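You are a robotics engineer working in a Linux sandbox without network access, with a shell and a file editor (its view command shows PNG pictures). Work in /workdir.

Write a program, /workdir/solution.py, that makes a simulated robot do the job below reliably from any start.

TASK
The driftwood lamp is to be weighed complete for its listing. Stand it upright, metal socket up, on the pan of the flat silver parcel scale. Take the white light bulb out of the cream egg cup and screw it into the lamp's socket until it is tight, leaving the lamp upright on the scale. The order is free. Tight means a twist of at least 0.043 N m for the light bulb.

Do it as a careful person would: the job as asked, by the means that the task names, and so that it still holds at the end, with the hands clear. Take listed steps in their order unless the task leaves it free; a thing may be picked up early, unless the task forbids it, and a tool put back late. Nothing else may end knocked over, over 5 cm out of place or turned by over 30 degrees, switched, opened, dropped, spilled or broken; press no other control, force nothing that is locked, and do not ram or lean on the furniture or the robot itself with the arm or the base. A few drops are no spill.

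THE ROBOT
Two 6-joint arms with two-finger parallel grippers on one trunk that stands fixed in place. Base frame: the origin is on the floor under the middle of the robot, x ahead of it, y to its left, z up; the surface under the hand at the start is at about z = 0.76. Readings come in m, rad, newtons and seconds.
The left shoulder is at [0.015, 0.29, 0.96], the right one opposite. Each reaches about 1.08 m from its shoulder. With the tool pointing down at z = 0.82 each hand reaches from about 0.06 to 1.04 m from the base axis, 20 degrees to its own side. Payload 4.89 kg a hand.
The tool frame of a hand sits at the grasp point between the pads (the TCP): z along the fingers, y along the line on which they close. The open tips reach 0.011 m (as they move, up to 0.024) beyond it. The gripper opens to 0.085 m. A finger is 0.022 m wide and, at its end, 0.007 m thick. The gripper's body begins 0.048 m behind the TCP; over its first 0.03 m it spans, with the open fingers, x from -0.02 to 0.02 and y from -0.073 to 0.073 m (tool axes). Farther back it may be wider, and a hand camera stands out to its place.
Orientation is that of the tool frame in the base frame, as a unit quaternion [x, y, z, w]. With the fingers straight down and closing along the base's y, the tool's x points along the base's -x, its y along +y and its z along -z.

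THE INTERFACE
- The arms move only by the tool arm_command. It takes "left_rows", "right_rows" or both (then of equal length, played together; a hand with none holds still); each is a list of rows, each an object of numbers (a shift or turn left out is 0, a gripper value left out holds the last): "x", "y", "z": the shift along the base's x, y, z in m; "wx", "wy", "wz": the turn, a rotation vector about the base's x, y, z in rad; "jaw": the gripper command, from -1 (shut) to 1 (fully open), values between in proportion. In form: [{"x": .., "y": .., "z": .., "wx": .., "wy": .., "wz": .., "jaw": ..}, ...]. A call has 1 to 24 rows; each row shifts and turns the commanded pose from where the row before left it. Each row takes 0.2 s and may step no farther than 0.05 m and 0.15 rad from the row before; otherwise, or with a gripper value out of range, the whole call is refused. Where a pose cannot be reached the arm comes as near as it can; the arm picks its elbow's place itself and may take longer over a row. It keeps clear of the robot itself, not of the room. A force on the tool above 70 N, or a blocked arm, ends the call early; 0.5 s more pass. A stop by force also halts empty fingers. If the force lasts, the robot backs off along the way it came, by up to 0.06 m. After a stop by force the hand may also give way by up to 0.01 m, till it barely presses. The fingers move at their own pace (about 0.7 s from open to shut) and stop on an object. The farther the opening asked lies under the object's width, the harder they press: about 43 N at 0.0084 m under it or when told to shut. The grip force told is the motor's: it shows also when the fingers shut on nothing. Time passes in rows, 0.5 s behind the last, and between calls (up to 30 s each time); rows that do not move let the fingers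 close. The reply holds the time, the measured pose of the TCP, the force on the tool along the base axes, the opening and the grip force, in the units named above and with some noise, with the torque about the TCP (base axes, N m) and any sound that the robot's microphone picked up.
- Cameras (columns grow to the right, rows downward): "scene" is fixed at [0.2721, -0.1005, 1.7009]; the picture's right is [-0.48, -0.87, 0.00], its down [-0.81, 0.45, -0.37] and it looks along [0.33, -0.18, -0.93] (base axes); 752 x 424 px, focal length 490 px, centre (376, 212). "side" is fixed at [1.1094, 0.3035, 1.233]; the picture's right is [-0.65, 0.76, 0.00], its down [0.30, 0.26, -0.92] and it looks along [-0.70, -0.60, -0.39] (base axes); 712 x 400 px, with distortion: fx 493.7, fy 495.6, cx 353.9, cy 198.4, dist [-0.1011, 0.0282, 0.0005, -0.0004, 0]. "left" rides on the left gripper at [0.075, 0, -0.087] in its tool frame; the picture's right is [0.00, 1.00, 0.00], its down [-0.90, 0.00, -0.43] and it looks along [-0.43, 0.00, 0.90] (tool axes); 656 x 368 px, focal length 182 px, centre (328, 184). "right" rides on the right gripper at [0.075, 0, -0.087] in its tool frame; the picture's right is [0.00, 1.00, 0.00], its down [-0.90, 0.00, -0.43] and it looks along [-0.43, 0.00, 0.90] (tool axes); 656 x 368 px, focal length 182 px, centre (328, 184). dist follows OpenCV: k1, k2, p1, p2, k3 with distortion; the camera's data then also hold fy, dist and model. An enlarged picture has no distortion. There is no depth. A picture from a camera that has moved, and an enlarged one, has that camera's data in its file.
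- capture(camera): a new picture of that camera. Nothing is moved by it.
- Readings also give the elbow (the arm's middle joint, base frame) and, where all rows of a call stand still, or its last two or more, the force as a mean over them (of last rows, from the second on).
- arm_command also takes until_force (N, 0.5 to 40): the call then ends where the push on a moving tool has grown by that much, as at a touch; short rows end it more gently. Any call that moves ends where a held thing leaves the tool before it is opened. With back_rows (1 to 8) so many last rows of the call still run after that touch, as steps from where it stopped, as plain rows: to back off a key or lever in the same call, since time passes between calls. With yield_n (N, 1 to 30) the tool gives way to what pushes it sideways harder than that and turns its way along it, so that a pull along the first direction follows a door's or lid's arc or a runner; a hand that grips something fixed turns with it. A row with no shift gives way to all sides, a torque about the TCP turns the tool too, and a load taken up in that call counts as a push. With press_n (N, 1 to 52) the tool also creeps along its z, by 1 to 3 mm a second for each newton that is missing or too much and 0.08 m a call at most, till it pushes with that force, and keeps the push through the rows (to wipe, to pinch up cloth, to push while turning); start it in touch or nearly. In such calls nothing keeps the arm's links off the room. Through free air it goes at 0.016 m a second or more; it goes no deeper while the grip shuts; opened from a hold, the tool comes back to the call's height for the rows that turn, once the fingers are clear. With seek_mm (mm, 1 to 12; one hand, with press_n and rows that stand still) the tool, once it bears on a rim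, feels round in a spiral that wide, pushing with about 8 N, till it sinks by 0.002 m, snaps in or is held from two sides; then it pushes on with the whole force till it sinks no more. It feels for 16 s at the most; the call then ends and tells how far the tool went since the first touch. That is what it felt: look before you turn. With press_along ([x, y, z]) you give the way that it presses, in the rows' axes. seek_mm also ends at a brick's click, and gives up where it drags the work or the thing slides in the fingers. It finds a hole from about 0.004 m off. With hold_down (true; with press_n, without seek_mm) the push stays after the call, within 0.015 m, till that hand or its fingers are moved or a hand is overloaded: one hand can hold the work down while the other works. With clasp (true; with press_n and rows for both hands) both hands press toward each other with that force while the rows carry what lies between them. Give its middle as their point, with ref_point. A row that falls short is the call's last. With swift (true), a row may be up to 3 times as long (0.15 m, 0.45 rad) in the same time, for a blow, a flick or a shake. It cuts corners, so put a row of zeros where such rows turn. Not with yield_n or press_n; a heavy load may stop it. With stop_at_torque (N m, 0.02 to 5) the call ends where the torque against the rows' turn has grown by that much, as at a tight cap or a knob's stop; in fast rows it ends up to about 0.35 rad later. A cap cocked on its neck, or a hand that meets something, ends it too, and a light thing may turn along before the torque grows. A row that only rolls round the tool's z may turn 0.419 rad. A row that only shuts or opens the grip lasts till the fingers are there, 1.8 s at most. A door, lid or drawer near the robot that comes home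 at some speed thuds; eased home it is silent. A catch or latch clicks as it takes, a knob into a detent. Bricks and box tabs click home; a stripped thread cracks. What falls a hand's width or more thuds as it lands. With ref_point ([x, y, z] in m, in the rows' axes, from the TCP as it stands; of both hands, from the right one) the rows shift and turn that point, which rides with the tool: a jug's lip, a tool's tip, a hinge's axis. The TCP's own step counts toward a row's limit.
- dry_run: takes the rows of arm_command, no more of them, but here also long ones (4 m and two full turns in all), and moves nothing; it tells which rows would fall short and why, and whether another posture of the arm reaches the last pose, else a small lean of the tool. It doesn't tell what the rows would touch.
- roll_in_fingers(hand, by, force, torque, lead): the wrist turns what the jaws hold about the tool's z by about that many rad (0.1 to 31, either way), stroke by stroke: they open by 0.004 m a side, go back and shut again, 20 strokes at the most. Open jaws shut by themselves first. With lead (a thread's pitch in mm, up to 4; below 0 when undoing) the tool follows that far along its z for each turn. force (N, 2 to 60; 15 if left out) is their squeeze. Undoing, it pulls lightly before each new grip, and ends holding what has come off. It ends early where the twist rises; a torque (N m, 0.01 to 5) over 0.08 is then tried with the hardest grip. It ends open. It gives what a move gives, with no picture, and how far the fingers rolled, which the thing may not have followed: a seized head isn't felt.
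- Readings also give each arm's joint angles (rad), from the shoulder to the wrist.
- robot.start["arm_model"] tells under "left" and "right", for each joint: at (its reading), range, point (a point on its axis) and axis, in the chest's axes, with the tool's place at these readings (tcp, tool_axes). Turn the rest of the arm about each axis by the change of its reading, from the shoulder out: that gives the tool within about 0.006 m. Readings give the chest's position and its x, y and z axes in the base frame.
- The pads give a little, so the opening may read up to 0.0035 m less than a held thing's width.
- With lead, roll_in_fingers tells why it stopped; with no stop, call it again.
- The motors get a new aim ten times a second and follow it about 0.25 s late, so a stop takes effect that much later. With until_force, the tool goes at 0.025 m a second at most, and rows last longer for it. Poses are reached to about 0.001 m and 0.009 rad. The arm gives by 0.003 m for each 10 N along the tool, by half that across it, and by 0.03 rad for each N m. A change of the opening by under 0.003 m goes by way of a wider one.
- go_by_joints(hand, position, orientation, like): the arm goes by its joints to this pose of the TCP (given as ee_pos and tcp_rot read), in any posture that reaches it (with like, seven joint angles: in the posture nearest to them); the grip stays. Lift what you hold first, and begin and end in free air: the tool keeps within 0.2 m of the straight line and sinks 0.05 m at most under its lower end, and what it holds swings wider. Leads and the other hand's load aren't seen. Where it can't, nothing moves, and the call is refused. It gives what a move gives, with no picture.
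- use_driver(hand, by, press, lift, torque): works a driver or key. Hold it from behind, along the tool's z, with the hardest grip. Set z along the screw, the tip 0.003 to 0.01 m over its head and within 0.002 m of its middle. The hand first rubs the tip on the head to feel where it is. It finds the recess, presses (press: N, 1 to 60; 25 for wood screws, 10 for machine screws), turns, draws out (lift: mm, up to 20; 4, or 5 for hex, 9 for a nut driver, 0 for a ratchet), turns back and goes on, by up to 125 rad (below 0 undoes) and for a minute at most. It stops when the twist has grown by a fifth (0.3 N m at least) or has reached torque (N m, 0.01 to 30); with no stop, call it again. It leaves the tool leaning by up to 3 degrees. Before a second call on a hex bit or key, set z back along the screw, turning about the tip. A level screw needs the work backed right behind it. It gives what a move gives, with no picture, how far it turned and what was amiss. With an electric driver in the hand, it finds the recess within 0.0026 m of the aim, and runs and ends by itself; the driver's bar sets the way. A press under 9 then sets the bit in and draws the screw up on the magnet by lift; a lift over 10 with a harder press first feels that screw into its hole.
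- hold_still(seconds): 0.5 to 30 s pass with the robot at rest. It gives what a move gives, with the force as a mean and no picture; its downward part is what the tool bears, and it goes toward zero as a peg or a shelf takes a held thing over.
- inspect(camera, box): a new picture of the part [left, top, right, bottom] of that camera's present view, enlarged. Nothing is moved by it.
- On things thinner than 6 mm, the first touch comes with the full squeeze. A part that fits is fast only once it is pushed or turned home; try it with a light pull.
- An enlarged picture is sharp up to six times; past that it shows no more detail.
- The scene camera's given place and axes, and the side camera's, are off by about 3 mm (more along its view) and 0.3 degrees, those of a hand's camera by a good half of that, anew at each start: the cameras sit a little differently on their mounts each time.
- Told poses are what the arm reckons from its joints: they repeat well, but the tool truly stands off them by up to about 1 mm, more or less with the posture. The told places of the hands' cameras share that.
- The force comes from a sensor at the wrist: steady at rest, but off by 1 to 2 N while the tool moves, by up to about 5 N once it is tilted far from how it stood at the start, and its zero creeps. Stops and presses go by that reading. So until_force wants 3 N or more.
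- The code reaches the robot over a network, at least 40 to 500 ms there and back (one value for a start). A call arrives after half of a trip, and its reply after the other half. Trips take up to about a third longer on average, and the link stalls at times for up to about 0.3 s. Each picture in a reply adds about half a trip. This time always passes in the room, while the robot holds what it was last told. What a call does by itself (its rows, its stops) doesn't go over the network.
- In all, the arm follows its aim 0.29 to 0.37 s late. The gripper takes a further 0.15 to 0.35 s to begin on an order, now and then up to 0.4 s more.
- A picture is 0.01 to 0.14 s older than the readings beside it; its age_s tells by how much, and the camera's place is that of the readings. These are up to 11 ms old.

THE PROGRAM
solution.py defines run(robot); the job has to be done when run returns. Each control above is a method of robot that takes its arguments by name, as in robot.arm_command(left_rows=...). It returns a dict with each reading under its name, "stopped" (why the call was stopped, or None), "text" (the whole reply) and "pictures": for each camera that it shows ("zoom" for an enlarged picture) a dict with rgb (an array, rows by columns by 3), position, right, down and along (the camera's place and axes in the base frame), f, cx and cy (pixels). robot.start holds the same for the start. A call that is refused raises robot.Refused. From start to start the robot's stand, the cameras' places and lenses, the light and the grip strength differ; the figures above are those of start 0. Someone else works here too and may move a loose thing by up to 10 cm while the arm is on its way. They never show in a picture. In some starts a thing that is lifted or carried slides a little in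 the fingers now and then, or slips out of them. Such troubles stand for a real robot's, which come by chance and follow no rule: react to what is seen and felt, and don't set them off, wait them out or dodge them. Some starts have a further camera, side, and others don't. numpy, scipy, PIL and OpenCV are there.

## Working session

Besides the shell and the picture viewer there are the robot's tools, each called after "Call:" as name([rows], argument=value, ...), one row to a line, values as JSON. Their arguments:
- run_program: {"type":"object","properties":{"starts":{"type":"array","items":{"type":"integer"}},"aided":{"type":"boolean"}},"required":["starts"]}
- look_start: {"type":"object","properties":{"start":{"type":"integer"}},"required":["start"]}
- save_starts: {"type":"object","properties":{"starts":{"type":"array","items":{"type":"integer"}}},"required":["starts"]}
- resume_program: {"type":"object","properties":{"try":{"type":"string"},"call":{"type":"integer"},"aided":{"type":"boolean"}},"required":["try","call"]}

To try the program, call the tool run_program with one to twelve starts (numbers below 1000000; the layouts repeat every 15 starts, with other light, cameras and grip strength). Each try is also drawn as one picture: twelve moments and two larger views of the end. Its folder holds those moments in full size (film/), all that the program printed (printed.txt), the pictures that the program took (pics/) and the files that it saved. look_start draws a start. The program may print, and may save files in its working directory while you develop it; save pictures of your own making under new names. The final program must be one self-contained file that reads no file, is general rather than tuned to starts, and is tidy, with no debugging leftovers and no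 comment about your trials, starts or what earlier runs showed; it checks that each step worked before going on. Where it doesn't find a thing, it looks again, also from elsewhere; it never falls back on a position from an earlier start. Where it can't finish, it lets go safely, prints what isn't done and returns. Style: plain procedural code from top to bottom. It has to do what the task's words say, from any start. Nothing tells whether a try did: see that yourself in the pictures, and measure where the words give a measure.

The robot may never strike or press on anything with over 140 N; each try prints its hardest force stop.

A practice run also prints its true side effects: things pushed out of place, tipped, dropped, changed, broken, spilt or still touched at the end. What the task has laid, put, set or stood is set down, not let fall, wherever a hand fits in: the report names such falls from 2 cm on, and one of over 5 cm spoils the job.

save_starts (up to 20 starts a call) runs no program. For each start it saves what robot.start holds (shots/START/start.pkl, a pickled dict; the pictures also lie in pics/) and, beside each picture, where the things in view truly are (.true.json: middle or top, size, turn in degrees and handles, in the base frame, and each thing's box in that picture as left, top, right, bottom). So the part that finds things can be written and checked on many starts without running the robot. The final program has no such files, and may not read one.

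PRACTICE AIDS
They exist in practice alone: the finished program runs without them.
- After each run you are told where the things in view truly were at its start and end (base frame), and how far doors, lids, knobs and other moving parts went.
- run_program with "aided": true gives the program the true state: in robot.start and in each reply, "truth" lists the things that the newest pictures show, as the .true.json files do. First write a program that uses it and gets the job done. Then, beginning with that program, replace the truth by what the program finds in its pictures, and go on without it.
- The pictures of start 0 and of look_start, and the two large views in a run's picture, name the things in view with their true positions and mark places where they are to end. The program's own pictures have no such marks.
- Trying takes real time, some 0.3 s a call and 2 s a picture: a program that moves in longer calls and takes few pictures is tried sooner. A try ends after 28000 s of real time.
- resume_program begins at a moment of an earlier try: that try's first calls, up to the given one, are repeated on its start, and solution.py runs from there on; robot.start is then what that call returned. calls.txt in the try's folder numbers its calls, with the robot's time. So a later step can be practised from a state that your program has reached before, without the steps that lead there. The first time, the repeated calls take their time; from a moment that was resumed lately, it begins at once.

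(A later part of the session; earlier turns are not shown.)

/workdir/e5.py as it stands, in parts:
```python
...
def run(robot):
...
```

```bash
cd /workdir; for s in 1 2 3 4 5 6 7 8; do echo == $s; grep -E "^  (pre|turned|up2|over|placed|bulb|blift|bnear|bover2|btouch) " runs/007_start$s/printed.txt | sed -E 's/^  (b[a-z0-9]+ .*)\| drift \[[^]]*\] [-0-9.]+ [0-9]+/\1/; s/0\././g; s/,//g' | cut -c1-110; done | head -90
```

```text
== 1
  pre 11.5 [.6827 .0422 .8721] .072 .1 | drift [.689 -.044 .803] 178.0 90
  turned 24.5 [.6794 -.0676 .8842] .0351 29.0 | drift [.688 -.06 .838] 179.0 11 | light [.9 -.22 .819] -9.0 0
  up2 43.0 [.6775 -.0578 .9565] .0723 .1 | drift [.686 -.057 .825] -178.0 0 | light [.9 -.22 .819] -9.0 0
  over 6.7 [.5526 -.5414 .906] .0356 27.7 | drift [.554 -.55 .856] 10.0 0
  placed 68.4 [.551 -.5408 1.0052] .0853 .1 | drift [.554 -.55 .843] 10.0 0
bulb 89.3 [.8998 -.22 .9233] .0853 .1  | light [.9 -.22 .819] -9.0 0
blift 97.4 [.9 -.2203 .902] .0595 14.3  | light [.9 -.22 .882] -9.0 0
bnear 102.0 [.6531 -.4819 1.0073] .0595 14.3  | light [.653 -.482 .988] -9.0 0
bover2 11.8 [.5523 -.5409 .9867] .0595 13.9  | light [.553 -.541 .967] 42.0 0
btouch 115.3 [.5525 -.5405 .9666] .0595 14.7  | light [.553 -.541 .947] 42.0 0
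== 2
  pre 9.4 [.6337 .043 .8723] .0725 .0 | drift [.639 -.044 .803] 178.0 90
  turned 2.4 [.6295 -.0676 .8841] .0351 23.4 | drift [.638 -.06 .84] 179.0 10 | light [.85 -.22 .819] -9.0 0
  up2 36.2 [.6269 -.0581 .9545] .0725 .0 | drift [.635 -.058 .825] -179.0 0
  over 5.1 [.5017 -.5409 .9046] .0355 22.9 | drift [.503 -.549 .851] 96.0 1
  placed 56.0 [.5005 -.5415 1.005] .085 .0 | drift [.503 -.548 .843] 96.0 0
bulb 73.1 [.8498 -.2204 .9228] .085 .0  | light [.85 -.22 .819] -9.0 0
blift 8.4 [.8496 -.2198 .9024] .0597 22.9  | light [.849 -.22 .882] -9.0 0
bnear 84.3 [.6029 -.479 1.0082] .0597 23.0  | light [.602 -.479 .988] -9.0 0
bover2 91.7 [.5018 -.5381 .9879] .0597 22.6  | light [.502 -.538 .967] 42.0 0
btouch 95.4 [.5019 -.539 .9671] .0597 22.7  | light [.502 -.539 .947] 41.0 0
== 3
  pre 8.9 [.6332 .0928 .8717] .0724 .1 | drift [.639 .006 .803] 178.0 90
  turned 19.7 [.6289 -.0171 .8845] .0352 4.9 | drift [.638 -.016 .838] 178.0 2 | light [.85 -.17 .819] -9.0 0
  up2 35.5 [.6288 -.0166 .9547] .0719 .1 | drift [.638 -.016 .825] 179.0 0 | light [.85 -.17 .819] -9.0 0
  over 48.9 [.5019 -.491 .9051] .0356 42.0 | drift [.504 -.5 .855] 10.0 0
  placed 55.0 [.5006 -.4908 1.0057] .0847 .1 | drift [.505 -.499 .843] 10.0 0
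bulb 71.7 [.8505 -.17 .9234] .0847 .1  | light [.85 -.17 .819] -9.0 0
blift 78.7 [.85 -.1704 .9018] .0596 24.7  | light [.85 -.17 .882] -9.0 0
bnear 82.4 [.603 -.43 1.0072] .0596 24.4  | light [.602 -.43 .987] -9.0 0
bover2 89.5 [.5035 -.4897 .9877] .0596 24.1  | light [.504 -.491 .968] 42.0 0
btouch 92.2 [.5038 -.49 .9754] .0596 24.2  | light [.504 -.491 .956] 42.0 0
== 4
  pre 8.1 [.6833 .0425 .8722] .0724 .0 | drift [.689 -.044 .803] 178.0 90
  turned 18.1 [.6797 -.0671 .8852] .0352 32.0 | drift [.689 -.06 .84] 178.0 11 | light [.9 -.22 .819] -9.0 0
  up2 32.3 [.6773 -.056 .9559] .0724 .0 | drift [.686 -.057 .825] -179.0 0 | light [.9 -.22 .819] -9.0 0
  over 44.7 [.5512 -.5421 .9062] .0356 31.6 | drift [.554 -.551 .853] 96.0 1
  placed 5.2 [.5513 -.5409 1.0045] .0852 .0 | drift [.554 -.549 .843] 95.0 0
bulb 65.6 [.8995 -.2193 .9225] .0852 .0  | light [.9 -.22 .819] -9.0 0
blift 71.9 [.9005 -.22 .9019] .0596 32.0  | light [.9 -.22 .881] -9.0 1
bnear 75.3 [.6532 -.4799 1.0074] .0596 32.6  | light [.652 -.48 .987] -9.0 1
bover2 81.9 [.553 -.5398 .9879] .0596 32.3  | light [.553 -.541 .97] 42.0 1
btouch 84.6 [.5534 -.5398 .9737] .0596 32.8  | light [.553 -.541 .956] 42.0 1
== 5
  pre 1.5 [.6323 .0425 .8722] .0723 .1 | drift [.639 -.044 .803] 178.0 90
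  turned 21.9 [.6285 -.0674 .8842] .0352 24.8 | drift [.638 -.06 .839] 179.0 11 | light [.85 -.22 .819] -9.0 0
  up2 38.4 [.6258 -.055 .9552] .0723 .0 | drift [.636 -.055 .825] -177.0 0
  over 53.4 [.5008 -.5413 .9052] .0355 24.2 | drift [.503 -.551 .855] 99.0 0
  placed 59.9 [.5019 -.5405 1.0054] .0851 .1 | drift [.504 -.55 .843] 99.0 0
bulb 78.4 [.8494 -.2203 .9221] .0851 .0  | light [.85 -.22 .819] -9.0 0
blift 85.9 [.851 -.2199 .9027] .0595 14.9  | light [.851 -.22 .881] -9.0 0
bnear 9.0 [.6026 -.4809 1.0082] .0595 14.3  | light [.603 -.481 .987] -9.0 1
bover2 97.8 [.5021 -.5407 .9874] .0595 15.3  | light [.502 -.541 .966] 42.0 1
btouch 101.4 [.5026 -.5408 .9686] .0595 14.8  | light [.502 -.541 .947] 42.0 0
== 6
  pre 9.5 [.6338 .0921 .872] .0724 .0 | drift [.639 .006 .803] 178.0 90
  turned 2.1 [.6287 -.0167 .8855] .0352 21.8 | drift [.638 -.012 .839] 178.0 8 | light [.85 -.17 .819] -9.0 0
  up2 35.5 [.626 -.0111 .956] .0724 .1 | drift [.636 -.011 .825] 179.0 0 | light [.85 -.17 .819] -9.0 0
  over 49.4 [.501 -.4907 .9047] .0356 21.4 | drift [.503 -.5 .854] 10.0 0
  placed 55.5 [.5011 -.4914 1.0053] .0853 .0 | drift [.503 -.5 .843] 99.0 0
bulb 72.3 [.849 -.1705 .9227] .0853 .0  | light [.85 -.17 .819] -9.0 0
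blift 78.9 [.8501 -.1703 .9024] .0596 21.6  | light [.85 -.17 .882] -9.0 1
bnear 82.7 [.6013 -.4314 1.0072] .0596 22.1  | light [.601 -.431 .987] -9.0 0
bover2 9.3 [.5028 -.4915 .9884] .0596 21.3  | light [.502 -.492 .968] 42.0 0
btouch 94.0 [.5014 -.4915 .9675] .0596 21.6  | light [.501 -.491 .947] 42.0 0
== 7
  pre 9.6 [.6825 .042 .8731] .0724 .0 | drift [.689 -.044 .803] 178.0 90
  turned 21.0 [.6792 -.0665 .8856] .0352 23.1 | drift [.689 -.062 .839] 179.0 8 | light [.9 -.22 .819] -9.0 0
  up2 36.7 [.6792 -.0591 .9562] .0724 .0 | drift [.687 -.059 .825] -18.0 0 | light [.9 -.22 .819] -9.0 0
  over 5.5 [.5519 -.5412 .9053] .0356 23.0 | drift [.554 -.55 .855] 101.0 0
  placed 57.0 [.5503 -.5416 1.0054] .0852 .0 | drift [.554 -.55 .843] 10.0 0
bulb 74.6 [.9005 -.2204 .9225] .0852 .1  | light [.9 -.22 .819] -9.0 0
blift 81.2 [.8998 -.2199 .9019] .0596 11.4  | light [.9 -.22 .882] -9.0 1
bnear 85.1 [.6529 -.481 1.0072] .0596 1.8  | light [.653 -.48 .987] -9.0 1
bover2 92.6 [.5533 -.5411 .9878] .0596 1.8  | light [.553 -.541 .968] 42.0 1
btouch 95.5 [.552 -.5408 .9755] .0596 1.9  | light [.552 -.541 .956] 42.0 1
== 8
  pre 9.3 [.6329 .0429 .8717] .072 .2 | drift [.639 -.044 .803] 178.0 90
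  turned 19.3 [.6301 -.0671 .8842] .0352 24.2 | drift [.639 -.063 .839] 18.0 7 | light [.85 -.22 .819] -9.0 0
  up2 34.9 [.6283 -.0593 .9537] .0724 .0 | drift [.638 -.058 .825] -179.0 0 | light [.85 -.22 .819] -9.0 0
  over 48.1 [.501 -.5415 .906] .0352 23.4 | drift [.503 -.55 .85] 94.0 2
  placed 53.8 [.5013 -.5401 1.0053] .0852 .1 | drift [.504 -.549 .843] 93.0 0
bulb 7.7 [.8502 -.2199 .9217] .0852 .1  | light [.85 -.22 .819] -9.0 0
blift 77.0 [.8494 -.2203 .9022] .0596 12.2  | light [.85 -.22 .881] -9.0 2
bnear 8.8 [.6038 -.4805 1.0072] .0596 13.0  | light [.602 -.481 .974] -89.0 0
bover2 88.1 [.5038 -.5398 .9887] .0596 12.7  | light [.505 -.542 .956] 43.0 1
btouch 89.7 [.5037 -.5397 .9887] .0596 13.0  | light [.504 -.542 .956] 42.0 1
```

```bash
cd /workdir; cat > ds.py <<'E'
import pickle, cv2, numpy as np, glob, json
def load(run):
    D=pickle.load(open(f'{run}/data.pkl','rb'))
    for d in D: d['pic']['rgb']=cv2.imdecode(d['pic']['rgb'],1); d['run']=run.split('/')[-1]
    return D
def sheet(ims,cols,w,out,labels=None):
    L=[]
    for i,im in enumerate(ims):
        if im.ndim==2: im=np.dstack([np.clip(im*255,0,255).astype(np.uint8)]*3)
        im=np.ascontiguousarray(cv2.resize(im,(w,int(w*.5625)),interpolation=cv2.INTER_AREA)[:,:,::-1])
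        if labels: cv2.putText(im,str(labels[i]),(3,12),0,0.4,(0,255,255),1)
        L.append(im)
    while len(L)%cols: L.append(L[0]*0)
    cv2.imwrite(out,np.vstack([np.hstack(L[i:i+cols]) for i in range(0,len(L),cols)]))
E
python3 -c "
from ds import *
D=load('runs/007_start8')
sheet([d['pic']['rgb'] for d in D],5,380,'my/a.png',[d['tag'] for d in D])
"
```

```text
(no output)
```

View /workdir/my/a.png

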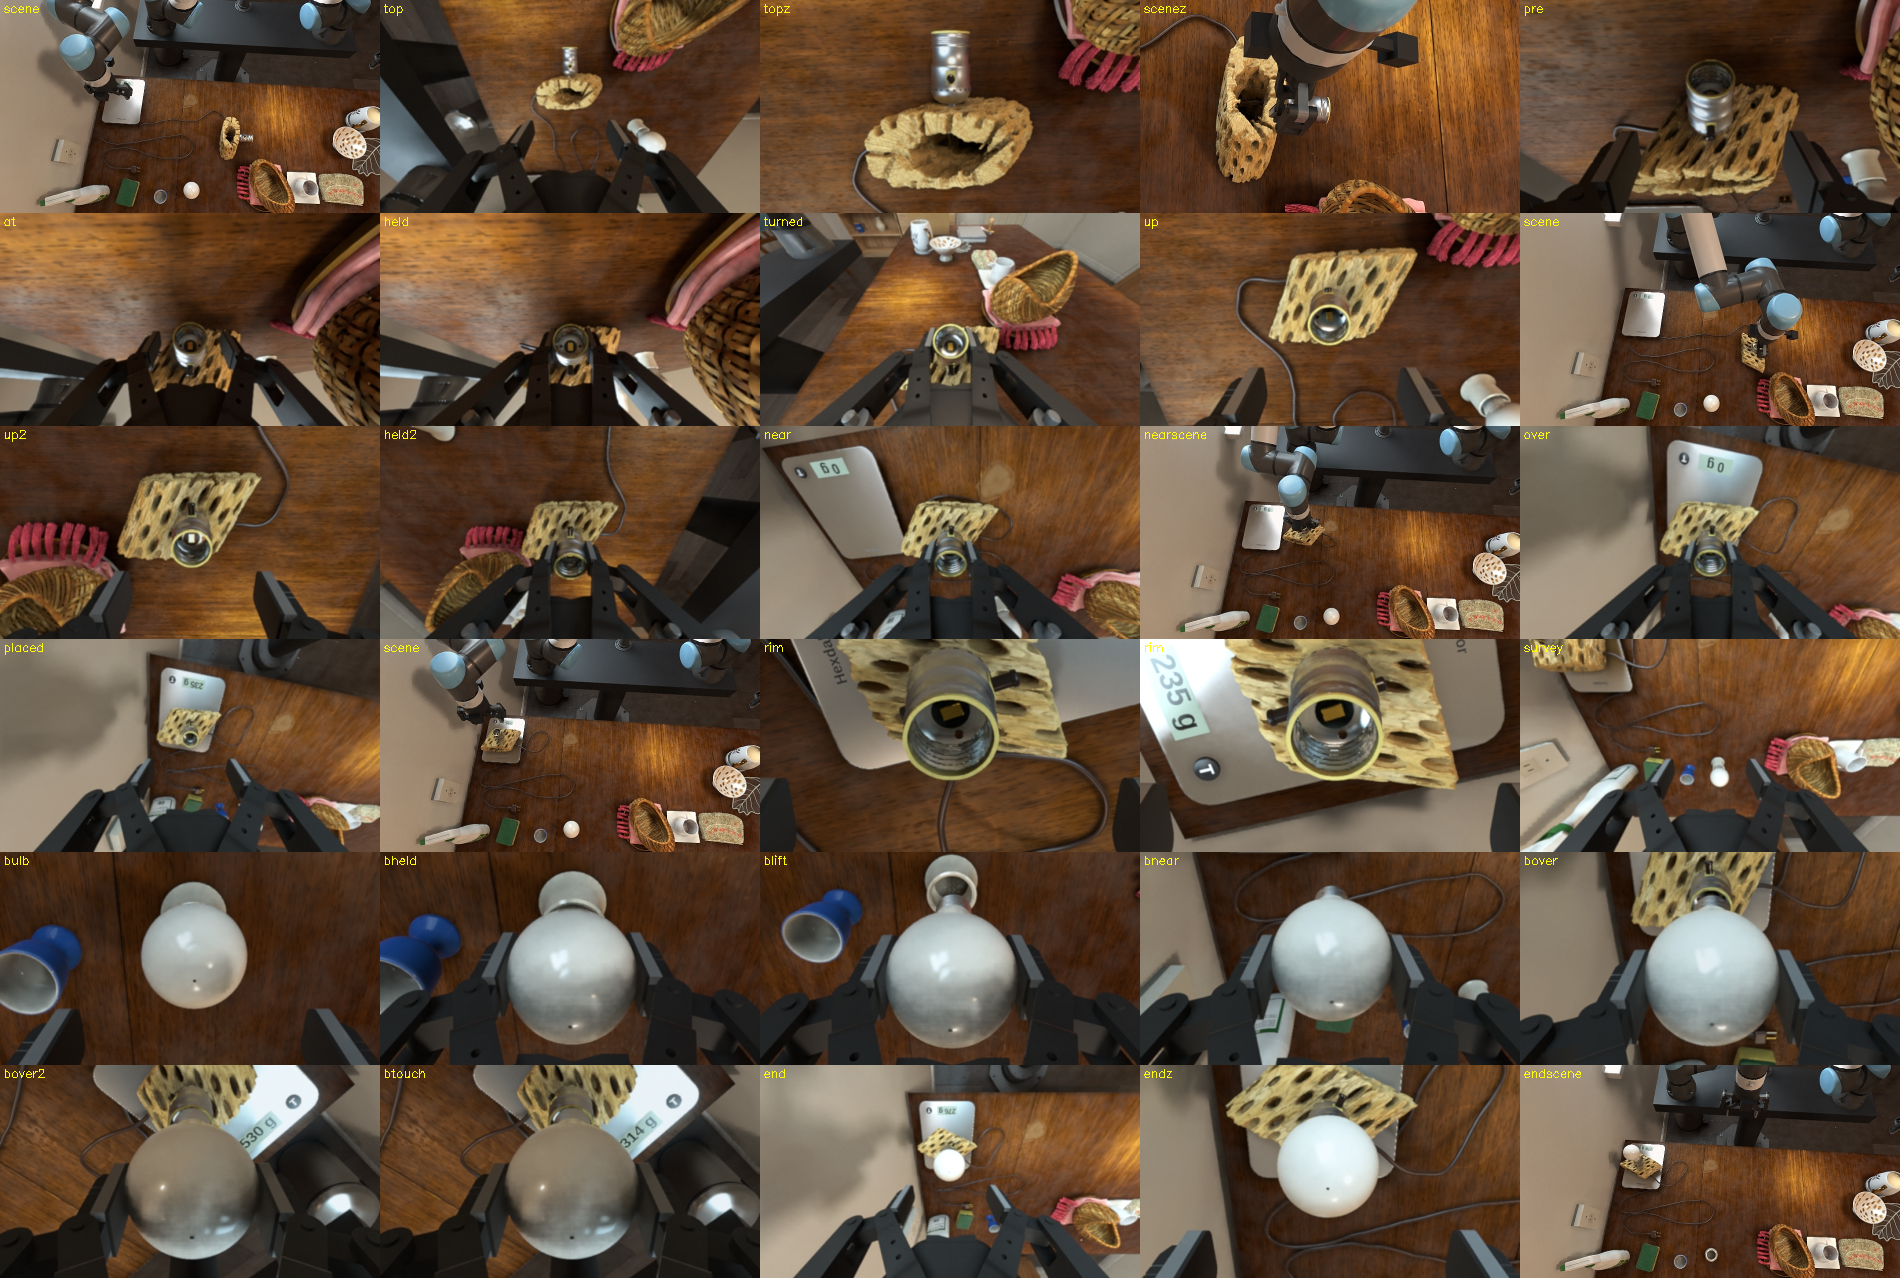

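```bash
cd /workdir; cat >> ds.py <<'E'
UP=np.array([0,0,1.])
def true_lamp(t):
    y=np.radians(t['yaw']); e=np.array([np.cos(y),np.sin(y),0]); a=np.cross(e,UP) if t['tilt']>45 else UP
    return np.array(t['centre'])+.0645*a+.009*e, np.column_stack([e,np.cross(a,e),a])
def starts(ids):
    for s in ids:
        st=pickle.load(open(f'shots/{s}/start.pkl','rb')); th={}
        for f in glob.glob(f'shots/{s}/pics/*.true.json'):
            for t in json.load(open(f))['things']: th[t['name']]=t
        c=np.array(th['driftwood lamp']['centre'])
        th.setdefault('light bulb',{'centre':list(c+[.211,-.176,.016])})
        yield s,st,th
def pj(p,X):
    d=np.asarray(X)-p['position']; z=d@p['along']
    return np.stack([p['cx']+p['f']*(d@p['right'])/z, p['cy']+p['f']*(d@p['down'])/z],-1)
E
cat > t1.py <<'E'
from ds import *
t=np.linspace(0,2*np.pi,24,endpoint=False); c,s=np.cos(t),np.sin(t)
sq=lambda v:np.sign(v)*abs(v)**.85
A=np.stack([.012+.064*sq(c),0*c+.043,-.092+.036*sq(s)],1); B=np.stack([-.030+.064*sq(c),0*c-.043,-.092+.036*sq(s)],1)
R1=np.stack([.017*c,.017*s,0*c],1); R2=np.stack([.018*c,.018*s,0*c-.046],1)
ims=[]
for run in ['runs/007_start8','runs/007_start1','runs/007_start5']:
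  for d in load(run):
    if d['tag'] in('topz','pre','up','up2'):
        M,R=true_lamp(d['truth']['driftwood lamp']); im=d['pic']['rgb'].copy()
        for P in(A,B,R1,R2): cv2.polylines(im,[np.round(pj(d['pic'],M+P@R.T)).astype(np.int32)],True,(0,255,0),1)
        ims.append(im)
sheet(ims[:8],4,480,'my/a.png')
ims=[]
for s,st,th in starts([3,6,10,13]):
    for cam in ['scene']:
        ims.append(st['pictures'][cam]['rgb'])
for run,tag in [(2,'top'),(5,'up2'),(7,'placed')]:
    ims.append([d for d in load(f'runs/007_start{run}') if d['tag']==tag][0]['pic']['rgb'])
o=[]
for im in ims:
    f=cv2.GaussianBlur(im.astype(np.float32)/255,(0,0),.8); hsv=cv2.cvtColor(f,cv2.COLOR_RGB2HSV)
    o+= [im,cv2.applyColorMap(np.clip((hsv[...,0]-15)/40*255,0,255).astype(np.uint8),cv2.COLORMAP_JET)[:,:,::-1],cv2.applyColorMap((hsv[...,1]*255).astype(np.uint8),cv2.COLORMAP_JET)[:,:,::-1]]
sheet(o,3,420,'my/b.png')
E
python3 t1.py
```

```text
(no output)
```

View /workdir/my/a.png

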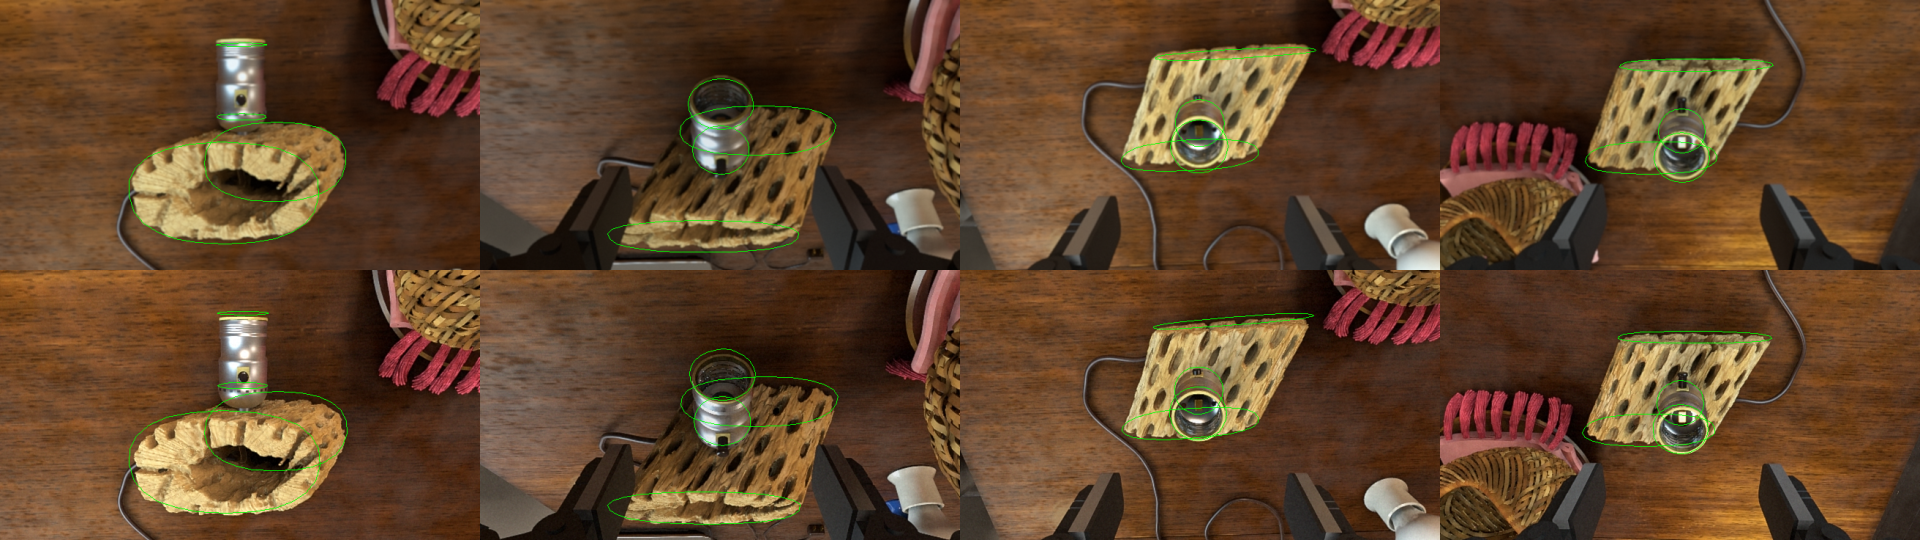

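View /workdir/my/b.png

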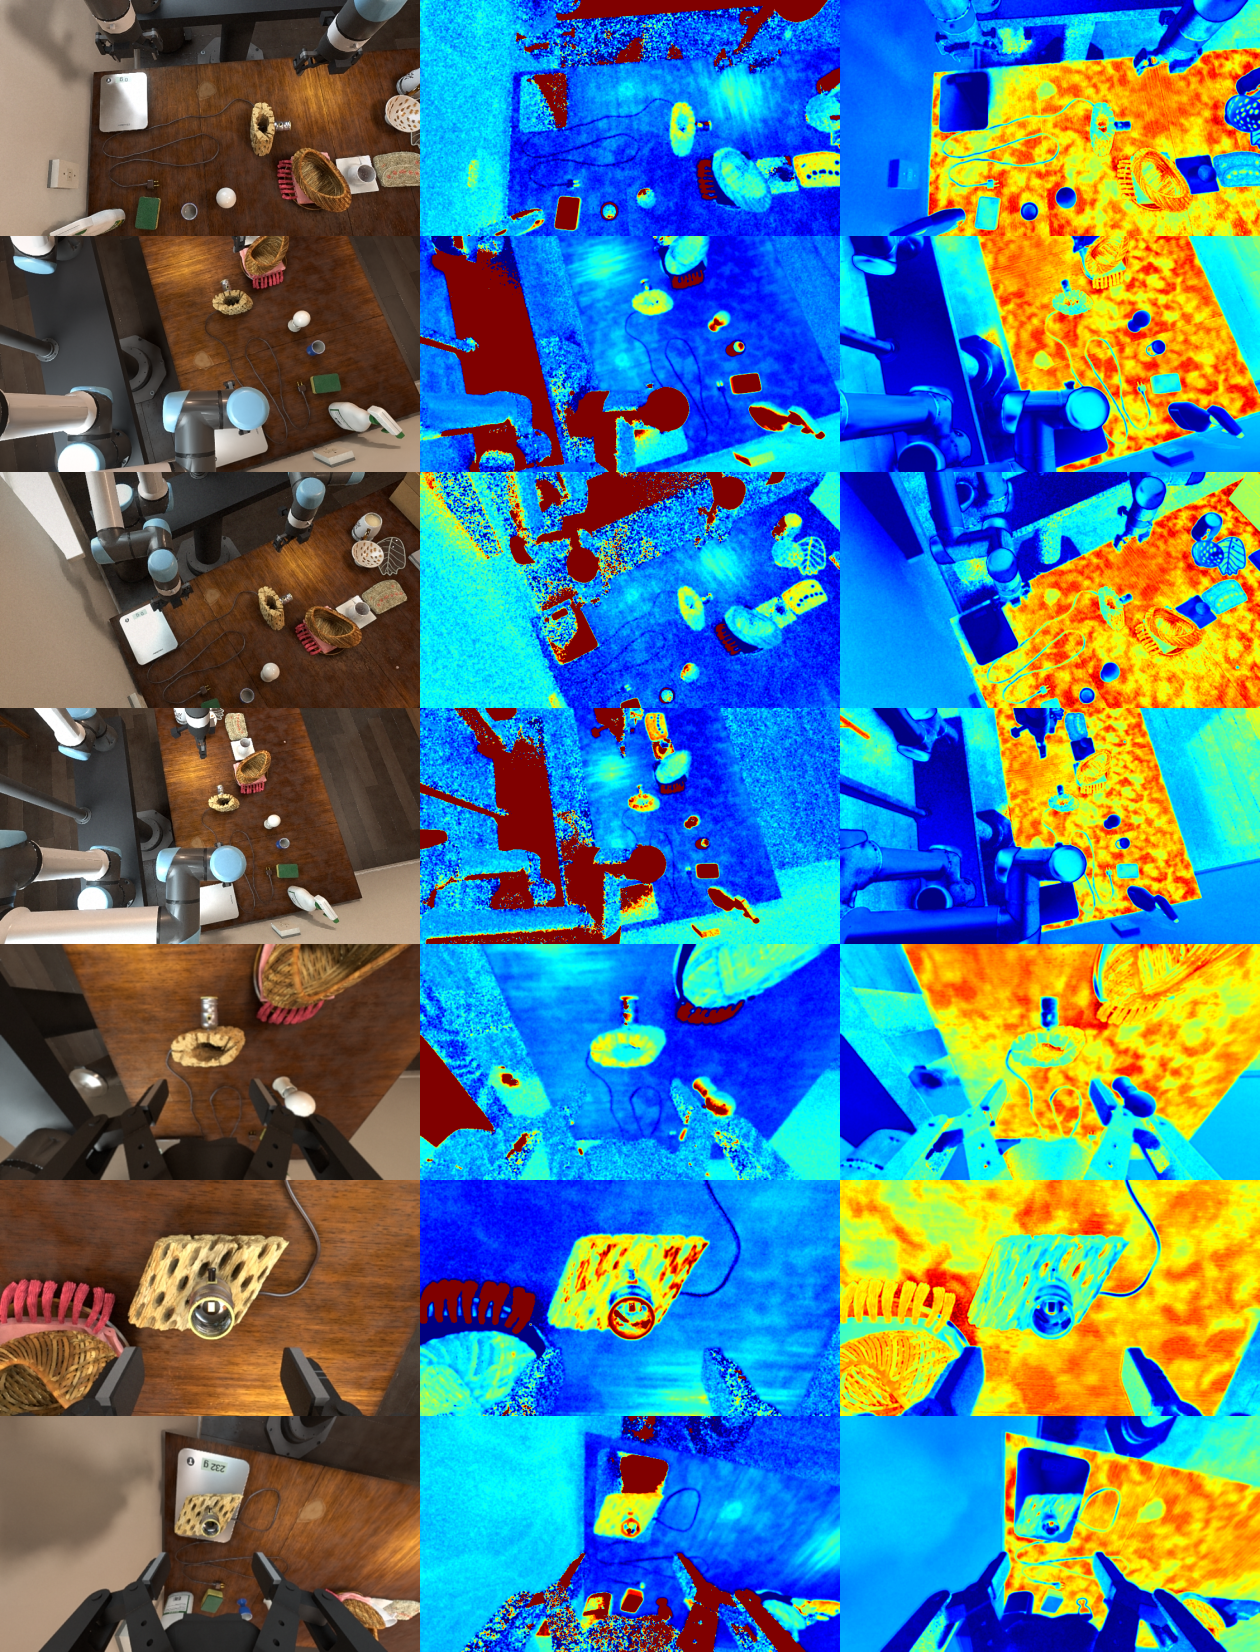

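```bash
cd /workdir; cat > p1_vision.py <<'E'
"""Stand the driftwood lamp on the parcel scale and screw the light bulb into it.

The right hand does the work; the left one only makes room. Things are found by fitting
their shapes to the pictures. Lengths are in metres, angles in radians, axes are the base's.
"""
import cv2
import numpy as np
from scipy.ndimage import map_coordinates
from scipy.optimize import least_squares
from scipy.spatial.transform import Rotation

UP = np.array([0.0, 0.0, 1.0])
TABLE_Z = 0.76
SHOULDER = np.array([0.015, -0.29])
REACH = 1.02

LAMP_HEIGHT = 0.129
LOG_HALF_WIDTH = 0.043      # half the distance between the log's two sawn faces
LOG_MIDDLE = np.array([-0.009, 0.0, -0.093])    # from the socket's mouth, in the lamp's axes
SOCKET_RADIUS = 0.0175
RIM_INNER_RADIUS = 0.015    # of the yellow liner in the socket's mouth

SCALE_HALF = np.array([0.11, 0.085])
PAN_Z = TABLE_Z + 0.018
PAN_OFFSET = 0.018          # from the scale's middle, away from its display

GLOBE_RADIUS = 0.03
GLOBE_TO_TIP = 0.0765
GLOBE_IN_CUP_Z = TABLE_Z + 0.083


# ---------------------------------------------------------------- geometry and pictures

def unit(v):
    return v / np.linalg.norm(v, axis=-1, keepdims=True)


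def turn(rotation_vector):
    return Rotation.from_rotvec(rotation_vector).as_matrix()


def heading(angle):
    return np.array([np.cos(angle), np.sin(angle), 0.0])


def azimuth(v, near=0.0):
    """The direction of v about the vertical, within half a turn of near."""
    return near + (np.arctan2(v[1], v[0]) - near + np.pi) % (2 * np.pi) - np.pi


def circle(radius, count):
    return radius * np.array([heading(a) for a in np.linspace(0, 2 * np.pi, count, endpoint=False)])


def grid(middle, radius, step, z):
    """Points at height z, within radius of middle and within the arm's reach."""
    line = np.arange(-radius, radius + step / 2, step)
    offsets = np.stack(np.meshgrid(line, line), -1).reshape(-1, 2)
    points = middle[:2] + offsets[np.linalg.norm(offsets, axis=1) <= radius]
    points = points[(np.linalg.norm(points - SHOULDER, axis=1) < REACH) & (points[:, 0] > 0.3)]
    return np.column_stack([points, np.full(len(points), z)])


def project(pic, points):
    """Column and row of points in a picture."""
    d = points - pic["position"]
    flat = np.stack([d @ pic["right"], d @ pic["down"]], -1)
    flat = flat / np.maximum(d @ pic["along"], 0.01)[..., None]
    if "dist" in pic:
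        r2 = np.minimum((flat ** 2).sum(-1, keepdims=True), 1.5)
        flat = flat * (1 + pic["dist"][0] * r2 + pic["dist"][1] * r2 ** 2)
    return flat * [pic["f"], pic.get("fy", pic["f"])] + [pic["cx"] - 0.5, pic["cy"] - 0.5]


def sample(image, pixels, outside=0.0):
    return map_coordinates(image, [pixels[..., 1], pixels[..., 0]], order=1, cval=outside)


def ramp(values, zero, one):
    return np.clip((values - zero) / (one - zero), 0, 1)


def with_colours(pic):
    """The picture with maps (0 to 1) of the colours that tell the things from the brown table."""
    smooth = cv2.GaussianBlur(np.asarray(pic["rgb"], np.float32) / 255, (0, 0), 0.8)
    hue, saturation, value = cv2.split(cv2.cvtColor(smooth, cv2.COLOR_RGB2HSV))
    brown = hue[(saturation > 0.5) & (value > 0.1) & (hue < 32)]
    if brown.size > 0.1 * hue.size:
        hue = hue - np.clip(np.percentile(brown, 30) - 22, -4, 4)       # the camera's colour cast
    return dict(
        pic, smooth=smooth, value=value, lit=ramp(value, 0.08, 0.2),
        wood=ramp(hue, 30, 36) * ramp(hue, 60, 52) * ramp(saturation, 0.22, 0.34),
        yellow=ramp(hue, 42, 49) * ramp(hue, 80, 68) * ramp(saturation, 0.2, 0.35) * ramp(value, 0.15, 0.3),
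        grey=ramp(saturation, 0.5, 0.34) * ramp(value, 0.14, 0.26),
        white=ramp(saturation, 0.44, 0.3) * ramp(value, 0.3, 0.5))


def snap(pic, image, outline, guess, reaches):
    """Fit the parameters of outline(parameters), a closed curve in space, to the image's edges.

    In a one-channel image an edge is a fall from inside to outside, in a colour image any change.
    Gives the parameters and the share of the curve that lies on an edge.
    """
    params = np.array(guess, float)
    for reach in reaches:
        pixels = project(pic, outline(params))
        normals = unit(np.roll(pixels, -1, 0) - np.roll(pixels, 1, 0) + 1e-9)[:, ::-1] * [1, -1]
        normals *= np.sign(((pixels - pixels.mean(0)) * normals).sum())
        steps = np.arange(-reach, reach + 0.01, 0.25)
        spokes = pixels[:, None] + steps[:, None] * normals[:, None]
        falls = [sample(c, spokes - normals[:, None], np.nan) - sample(c, spokes + normals[:, None], np.nan)
                 for c in cv2.split(image)]
        strength = np.nan_to_num(falls[0] if len(falls) == 1 else np.linalg.norm(falls, axis=0))
        strength = cv2.GaussianBlur(strength, (9, 1), 2)
        best = np.argmax(strength * (1 - 0.3 * (steps / max(reach, 8)) ** 2), axis=1)
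        clear = (strength.max(1) > 0.025) & (best > 0) & (best < len(steps) - 1)
        if clear.sum() < 0.2 * len(clear):
            return params, 0.0
        edges = pixels + steps[best, None] * normals
        fit = least_squares(lambda p: ((project(pic, outline(p)) - edges) * normals).sum(1)[clear],
                            params, loss="cauchy", f_scale=max(0.5, reach / 8), x_scale="jac", max_nfev=60)
        params = fit.x
    return params, (abs(fit.fun) < 1.2).sum() / len(clear)


def climb(score, guess, steps, rounds):
    """Raise score(parameters) by steps that are halved round by round."""
    params, best = np.array(guess, float), score(guess)
    for size in 0.5 ** np.arange(rounds):
        for _ in range(12):
            before = best
            for step in np.vstack([np.diag(steps), -np.diag(steps)]) * size:
                value = score(params + step)
                if value > best:
                    params, best = params + step, value
            if best == before:
                break
    return best, params


def peaks(points, scores, count, apart, least):
    """The best-scoring points that lie apart from each other."""
    found, scores = [], scores.copy()
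    while len(found) < count and len(scores) and scores.max() > least:
        found.append(points[np.argmax(scores)])
        scores[np.linalg.norm(points - found[-1], axis=1) < apart] = least
    return found


# ---------------------------------------------------------------- the lamp in a picture
# Its axes: x toward the end where the cord leaves, y along the switch, z out of the socket.

def lamp_shape():
    """Points round the log (a slanted oval tube) and round the socket, from the log's middle."""
    ring = circle(1, 20)
    oval = (np.sign(ring) * abs(ring) ** 0.85)[:, [0, 2, 1]] * [0.062, 0, 0.035]
    face = np.array([0.021, LOG_HALF_WIDTH, 0])
    mouth = SOCKET_RADIUS * ring - LOG_MIDDLE
    return np.vstack([oval + face, oval - face]), np.vstack([mouth, mouth - 0.05 * UP])


LOG_POINTS, SOCKET_POINTS = lamp_shape()


def lamp_axes(yaw, side):
    """side is 0 for the upright lamp, and 1 or -1 for the lamp on one of its sawn faces."""
    return turn(yaw * UP) @ turn([side * np.pi / 2, 0, 0])


def lamp_match(pic, middle, axes):
    """How well the lamp would explain the picture: a score, and the shares of log and socket seen."""
    parts = [project(pic, middle + points @ axes.T) for points in (LOG_POINTS, SOCKET_POINTS)]
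    size = pic["value"].shape[::-1]
    low = np.clip(np.vstack(parts).min(0), 0, size).astype(int)
    high = np.clip(np.vstack(parts).max(0) + 2, 0, size).astype(int)
    if min(high - low) < 4:
        return -1.0, 0.0, 0.0
    window = np.s_[low[1]:high[1], low[0]:high[0]]
    labels = np.zeros((high - low)[::-1], np.uint8)
    for k in (0, 1) if (pic["position"] - middle) @ axes[:, 2] > 0.035 else (1, 0):
        cv2.fillConvexPoly(labels, cv2.convexHull(((parts[k] - low) * 16).astype(np.int32)), k + 1, shift=4)
    lit, wood = pic["lit"][window], pic["wood"][window]
    metal = pic["grey"][window] * (1 - wood)
    area = [lit[labels == k].sum() + 1 for k in (1, 2)]
    share = [(lit * wood)[labels == 1].sum() / area[0], (lit * metal)[labels == 2].sum() / area[1]]
    decimetre = 0.1 * pic["f"] / max((middle - pic["position"]) @ pic["along"], 0.05)
    return (area[0] * (2 * share[0] - 1) + area[1] * (2 * share[1] - 0.7)) / decimetre ** 2, *share


def rim_in(pic, near, radius):
    """The middle of the upright socket's mouth, from its yellow liner, or None."""
    ring = circle(RIM_INNER_RADIUS + 0.001, 24)
    places = np.vstack([grid(near, radius, 0.001, near[2] + dz) for dz in (-0.018, -0.009, 0, 0.009, 0.018)])
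    if not len(places):
        return None
    on, beside = (sample(pic["yellow"], project(pic, places[:, None] + k * ring)).mean(1) for k in (1, 0.8))
    red, green, blue = cv2.split(pic["smooth"])
    inner = circle(RIM_INNER_RADIUS, 72)
    mouth, support = snap(pic, blue - np.minimum(red, green), lambda p: p + inner,
                          places[np.argmax(on - beside)], (6, 4, 3))
    liner = sample(pic["yellow"], project(pic, mouth + ring)).mean()
    return mouth if support > 0.55 and liner > 0.4 and abs(mouth[2] - near[2]) < 0.035 else None


def lamp_in(pic, near, radius):
    """The lamp as its mouth, its axes and whether it is upright, or None."""
    places = grid(near, radius, 0.01, TABLE_Z + LOG_HALF_WIDTH)
    if not len(places):
        return None
    disc = np.vstack([circle(0.02, 6), circle(0.04, 14)])
    woody = sample(pic["wood"] * pic["lit"], project(pic, places[:, None] + disc)).mean(1)
    fits = []
    for place in peaks(places, woody, 4, 0.09, 0.35):
        for side in (0, 1, -1):
            z = TABLE_Z + (LOG_HALF_WIDTH if side else LAMP_HEIGHT + LOG_MIDDLE[2])

            def score(p):
                return lamp_match(pic, np.array([p[0], p[1], z]), lamp_axes(p[2], side))[0]

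            for half in (0, np.pi):
                guess = max(([*place[:2], half + yaw] for yaw in np.arange(0, np.pi, 0.3)), key=score)
                value, p = climb(score, guess, [0.008, 0.008, 0.16], 4)
                fits.append((value, np.array([p[0], p[1], z]), lamp_axes(p[2], side), side))
    for _, middle, axes, side in sorted(fits, key=lambda fit: -fit[0]):
        _, wood, metal = lamp_match(pic, middle, axes)
        beyond = cv2.convexHull(project(pic, middle + 1.4 * LOG_POINTS @ axes.T).astype(np.float32))[:, 0]
        if wood > 0.7 and metal > 0.3 and sample(pic["wood"] * pic["lit"], beyond).mean() < 0.25:
            return {"mouth": middle - axes @ LOG_MIDDLE, "axes": axes, "upright": side == 0}
    return None


def lamp_close_in(pic, near, radius):
    """As lamp_in; of an upright lamp the rim is measured too, which tells its two ends apart."""
    lamp = lamp_in(pic, near, radius)
    if lamp is None or not lamp["upright"]:
        return lamp
    mouth = rim_in(pic, lamp["mouth"], 0.035)
    if mouth is None:
        return None

    def score(p):
        axes = lamp_axes(p[0], 0)
        return lamp_match(pic, mouth + axes @ LOG_MIDDLE, axes)[0]

    fits = [climb(score, [azimuth(end * lamp["axes"][:, 0])], [0.08], 3) for end in (1, -1)]
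    return {"mouth": mouth, "axes": lamp_axes(max(fits, key=lambda fit: fit[0])[1][0], 0), "upright": True}


# ---------------------------------------------------------------- the scale in a picture

def scale_border(margin, count):
    """Points round the scale's top, margin outside its edge, in its own axes."""
    ring = circle(1, count)
    return ring / (abs(ring) ** 12).sum(1, keepdims=True) ** (1 / 12) * [*(SCALE_HALF + margin), 0]


def pan_in(pic, near, radius):
    """The middle of the scale's pan, or None."""
    places = grid(near, radius, 0.01, PAN_Z)
    if not len(places):
        return None
    places = places[sample(pic["grey"], project(pic, places[:, None] + circle(0.07, 12))).mean(1) > 0.3]
    if not len(places):
        return None
    fits = []
    for yaw in np.arange(0, np.pi, np.pi / 24):
        inside, outside = (project(pic, places[:, None] + scale_border(m, 36) @ turn(yaw * UP).T)
                           for m in (-0.012, 0.012))
        scores = (sample(pic["grey"], inside) * (1 - sample(pic["grey"], outside, 1.0))).mean(1)
        fits.append((scores.max(), *places[np.argmax(scores), :2], yaw))
    border = scale_border(0, 96)
    (x, y, yaw), support = snap(pic, pic["smooth"][..., 2], lambda p: [p[0], p[1], PAN_Z] + border @ turn(p[2] * UP).T,
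                                max(fits)[1:], (8, 4))
    if max(fits)[0] < 0.6 or support < 0.3:
        return None
    middle = np.array([x, y, PAN_Z])
    strip = np.array([[a, b, 0] for a in np.arange(0.072, 0.098, 0.002) for b in np.arange(-0.066, 0.067, 0.002)])
    green = pic["smooth"][..., 1] - np.maximum(pic["smooth"][..., 0], pic["smooth"][..., 2])
    ends = [np.percentile(sample(green, project(pic, middle + end * strip @ turn(yaw * UP).T), -1.0), 85)
            for end in (1, -1)]
    return middle - np.sign(ends[0] - ends[1]) * PAN_OFFSET * heading(yaw)


# ---------------------------------------------------------------- the bulb in a picture

def globe_outline(pic, centres, radius, count):
    """The outline that a ball shows to the camera, for one centre or for many."""
    sight = centres - pic["position"]
    across = unit(np.cross(sight, pic["down"]))[..., None, :]
    other = np.cross(unit(sight)[..., None, :], across)
    widen = 1 / np.sqrt(np.maximum(1 - radius ** 2 / (sight ** 2).sum(-1), 0.1))[..., None, None]
    ring = circle(radius, count)
    return centres[..., None, :] + widen * (ring[:, :1] * across + ring[:, 1:2] * other)


def fit_globe(pic, guess, reaches):
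    """The centre of the bulb's globe near guess, or None. Its distance follows from its size."""
    centre, support = snap(pic, pic["smooth"], lambda p: globe_outline(pic, p, GLOBE_RADIUS, 90), guess, reaches)
    return centre if support > 0.55 else None


def globe_in(pic, near, radius, heights=(GLOBE_IN_CUP_Z, TABLE_Z + GLOBE_RADIUS)):
    """The centre of a white ball of the globe's size at one of these heights, or None."""
    places = np.vstack([grid(near, radius, 0.004, z) for z in heights])
    places = places[sample(pic["white"], project(pic, places)) > 0.5]
    if not len(places):
        return None
    core, inside, outside = (
        sample(pic["white"], project(pic, globe_outline(pic, places, k * GLOBE_RADIUS, 20)), 0.5).mean(1)
        for k in (0.45, 0.85, 1.2))
    for guess in peaks(places, np.minimum(core, inside) - outside, 3, 0.05, 0.4):
        distance = np.linalg.norm(guess - pic["position"])
        centre = fit_globe(pic, guess, (max(4, 0.006 * pic["f"] / distance), 4, 3))
        if centre is not None and min(abs(centre[2] - z) for z in heights) < 0.008 + 0.06 * distance:
            return centre
    return None
E
cat > t2.py <<'E'
from ds import *
import p1_vision as V, time, sys
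np.set_printoptions(precision=1,suppress=True,linewidth=200)
def lerr(l,t):
    if l is None: return 'None'
    M,R=true_lamp(t); k=0 if l['upright'] else 2
    return f"{(l['mouth']-M)*1000} {'U' if l['upright'] else 'L'}{'' if l['upright']==(t['tilt']<45) else '!!!'} {np.degrees(V.azimuth(l['axes'][:,k],V.azimuth(R[:,k]))-V.azimuth(R[:,k])):.0f} {'' if l['axes'][:,0]@R[:,0]>0 else 'flip'}"
def err(a,b): return 'None' if a is None else str((a-np.array(b))*1000)
if __name__=='__main__':
  for s,st,th in starts(range(20)):
    t0=time.time(); p=V.with_colours(st['pictures']['scene'])
    print(s,lerr(V.lamp_in(p,V.SHOULDER,V.REACH),th['driftwood lamp']),'| pan',err(V.pan_in(p,V.SHOULDER,V.REACH),th['parcel scale pan']['top']),'| bulb',err(V.globe_in(p,V.SHOULDER,V.REACH),np.array(th['light bulb']['centre'])+[0,0,.0235]),round(time.time()-t0,1))
E
python3 t2.py
```

```text
0 [-1.4 -2.6  0. ] L 1  | pan [-0.1 -0.2  0. ] | bulb [ 12.   -3.  -17.7] 2.1
1 [ 6.6 -2.6  0. ] L 1  | pan [ 8.  -0.2  0. ] | bulb [14.9 -2.2 -5.8] 1.0
2 [-9.2 -0.6  0. ] L 1  | pan [-7.5  3.2  0. ] | bulb [-1.9  0.1 -9. ] 0.9
3 None | pan [-4.  -2.5  0. ] | bulb [-5.  -2.6 -1.9] 1.1
4 None | pan [ 3.8 -1.2  0. ] | bulb [ 2.5 -0.7 -0.9] 0.9
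5 [ 0.5 -1.4  0. ] L -2  | pan [ 0.7 -0.7  0. ] | bulb [0.  1.1 5.5] 0.7
6 [-7.3 -3.8  0. ] L 2  | pan None | bulb [-0.3 -0.4 -2.7] 0.5
7 [-5.2  0.4  0. ] L 1  | pan [-5.1 -0.6  0. ] | bulb [-3.3 -0.   6.1] 1.2
8 None | pan [ 4.6 -2.3  0. ] | bulb [  2.5  -3.2 -12.1] 1.1
9 [-6.3 -5.8  0. ] L 2  | pan [-38.9  -2.9   0. ] | bulb [-2.5 -3.3 -0.7] 0.9
10 None | pan [4.7 3.6 0. ] | bulb [ 2.1  5.7 -5.3] 1.1
11 None | pan [0.8 3.2 0. ] | bulb [ 0.4  4.5 -1.5] 1.2
12 [-6.1 -2.8  0. ] L 2  | pan [-268.4  289.8    0. ] | bulb [-0.3 -1.2  7.2] 1.0
13 [-4.2 -4.6  0. ] L 1  | pan None | bulb [ 1.4 -1.7 -6.8] 1.0
14 [-8.1 -5.8  0. ] L 2  | pan [ 118. 1032.    0.] | bulb [-2.8 -6.3  7.1] 1.1
15 [ 1.7 -1.8  0. ] L 2  | pan [8.4 1.8 0. ] | bulb [ 11.8   4.7 -17.9] 0.7
16 [-4.1 -0.8  0. ] L 2  | pan [-1.   4.1  0. ] | bulb [  9.8  -1.3 -19.3] 1.1
17 [-7.1 -5.8  0. ] L 2  | pan [-1.  -2.3  0. ] | bulb [ -1.2   0.3 -11.2] 1.0
18 [ 0.8 -7.6  0. ] L 1  | pan [ 0.8 -2.7  0. ] | bulb [ 10.3  -6.6 -14.7] 1.0
19 [-5.3  4.2  0. ] L 2  | pan [2.8 7.  0. ] | bulb [0.3 6.9 5.4] 1.5
```

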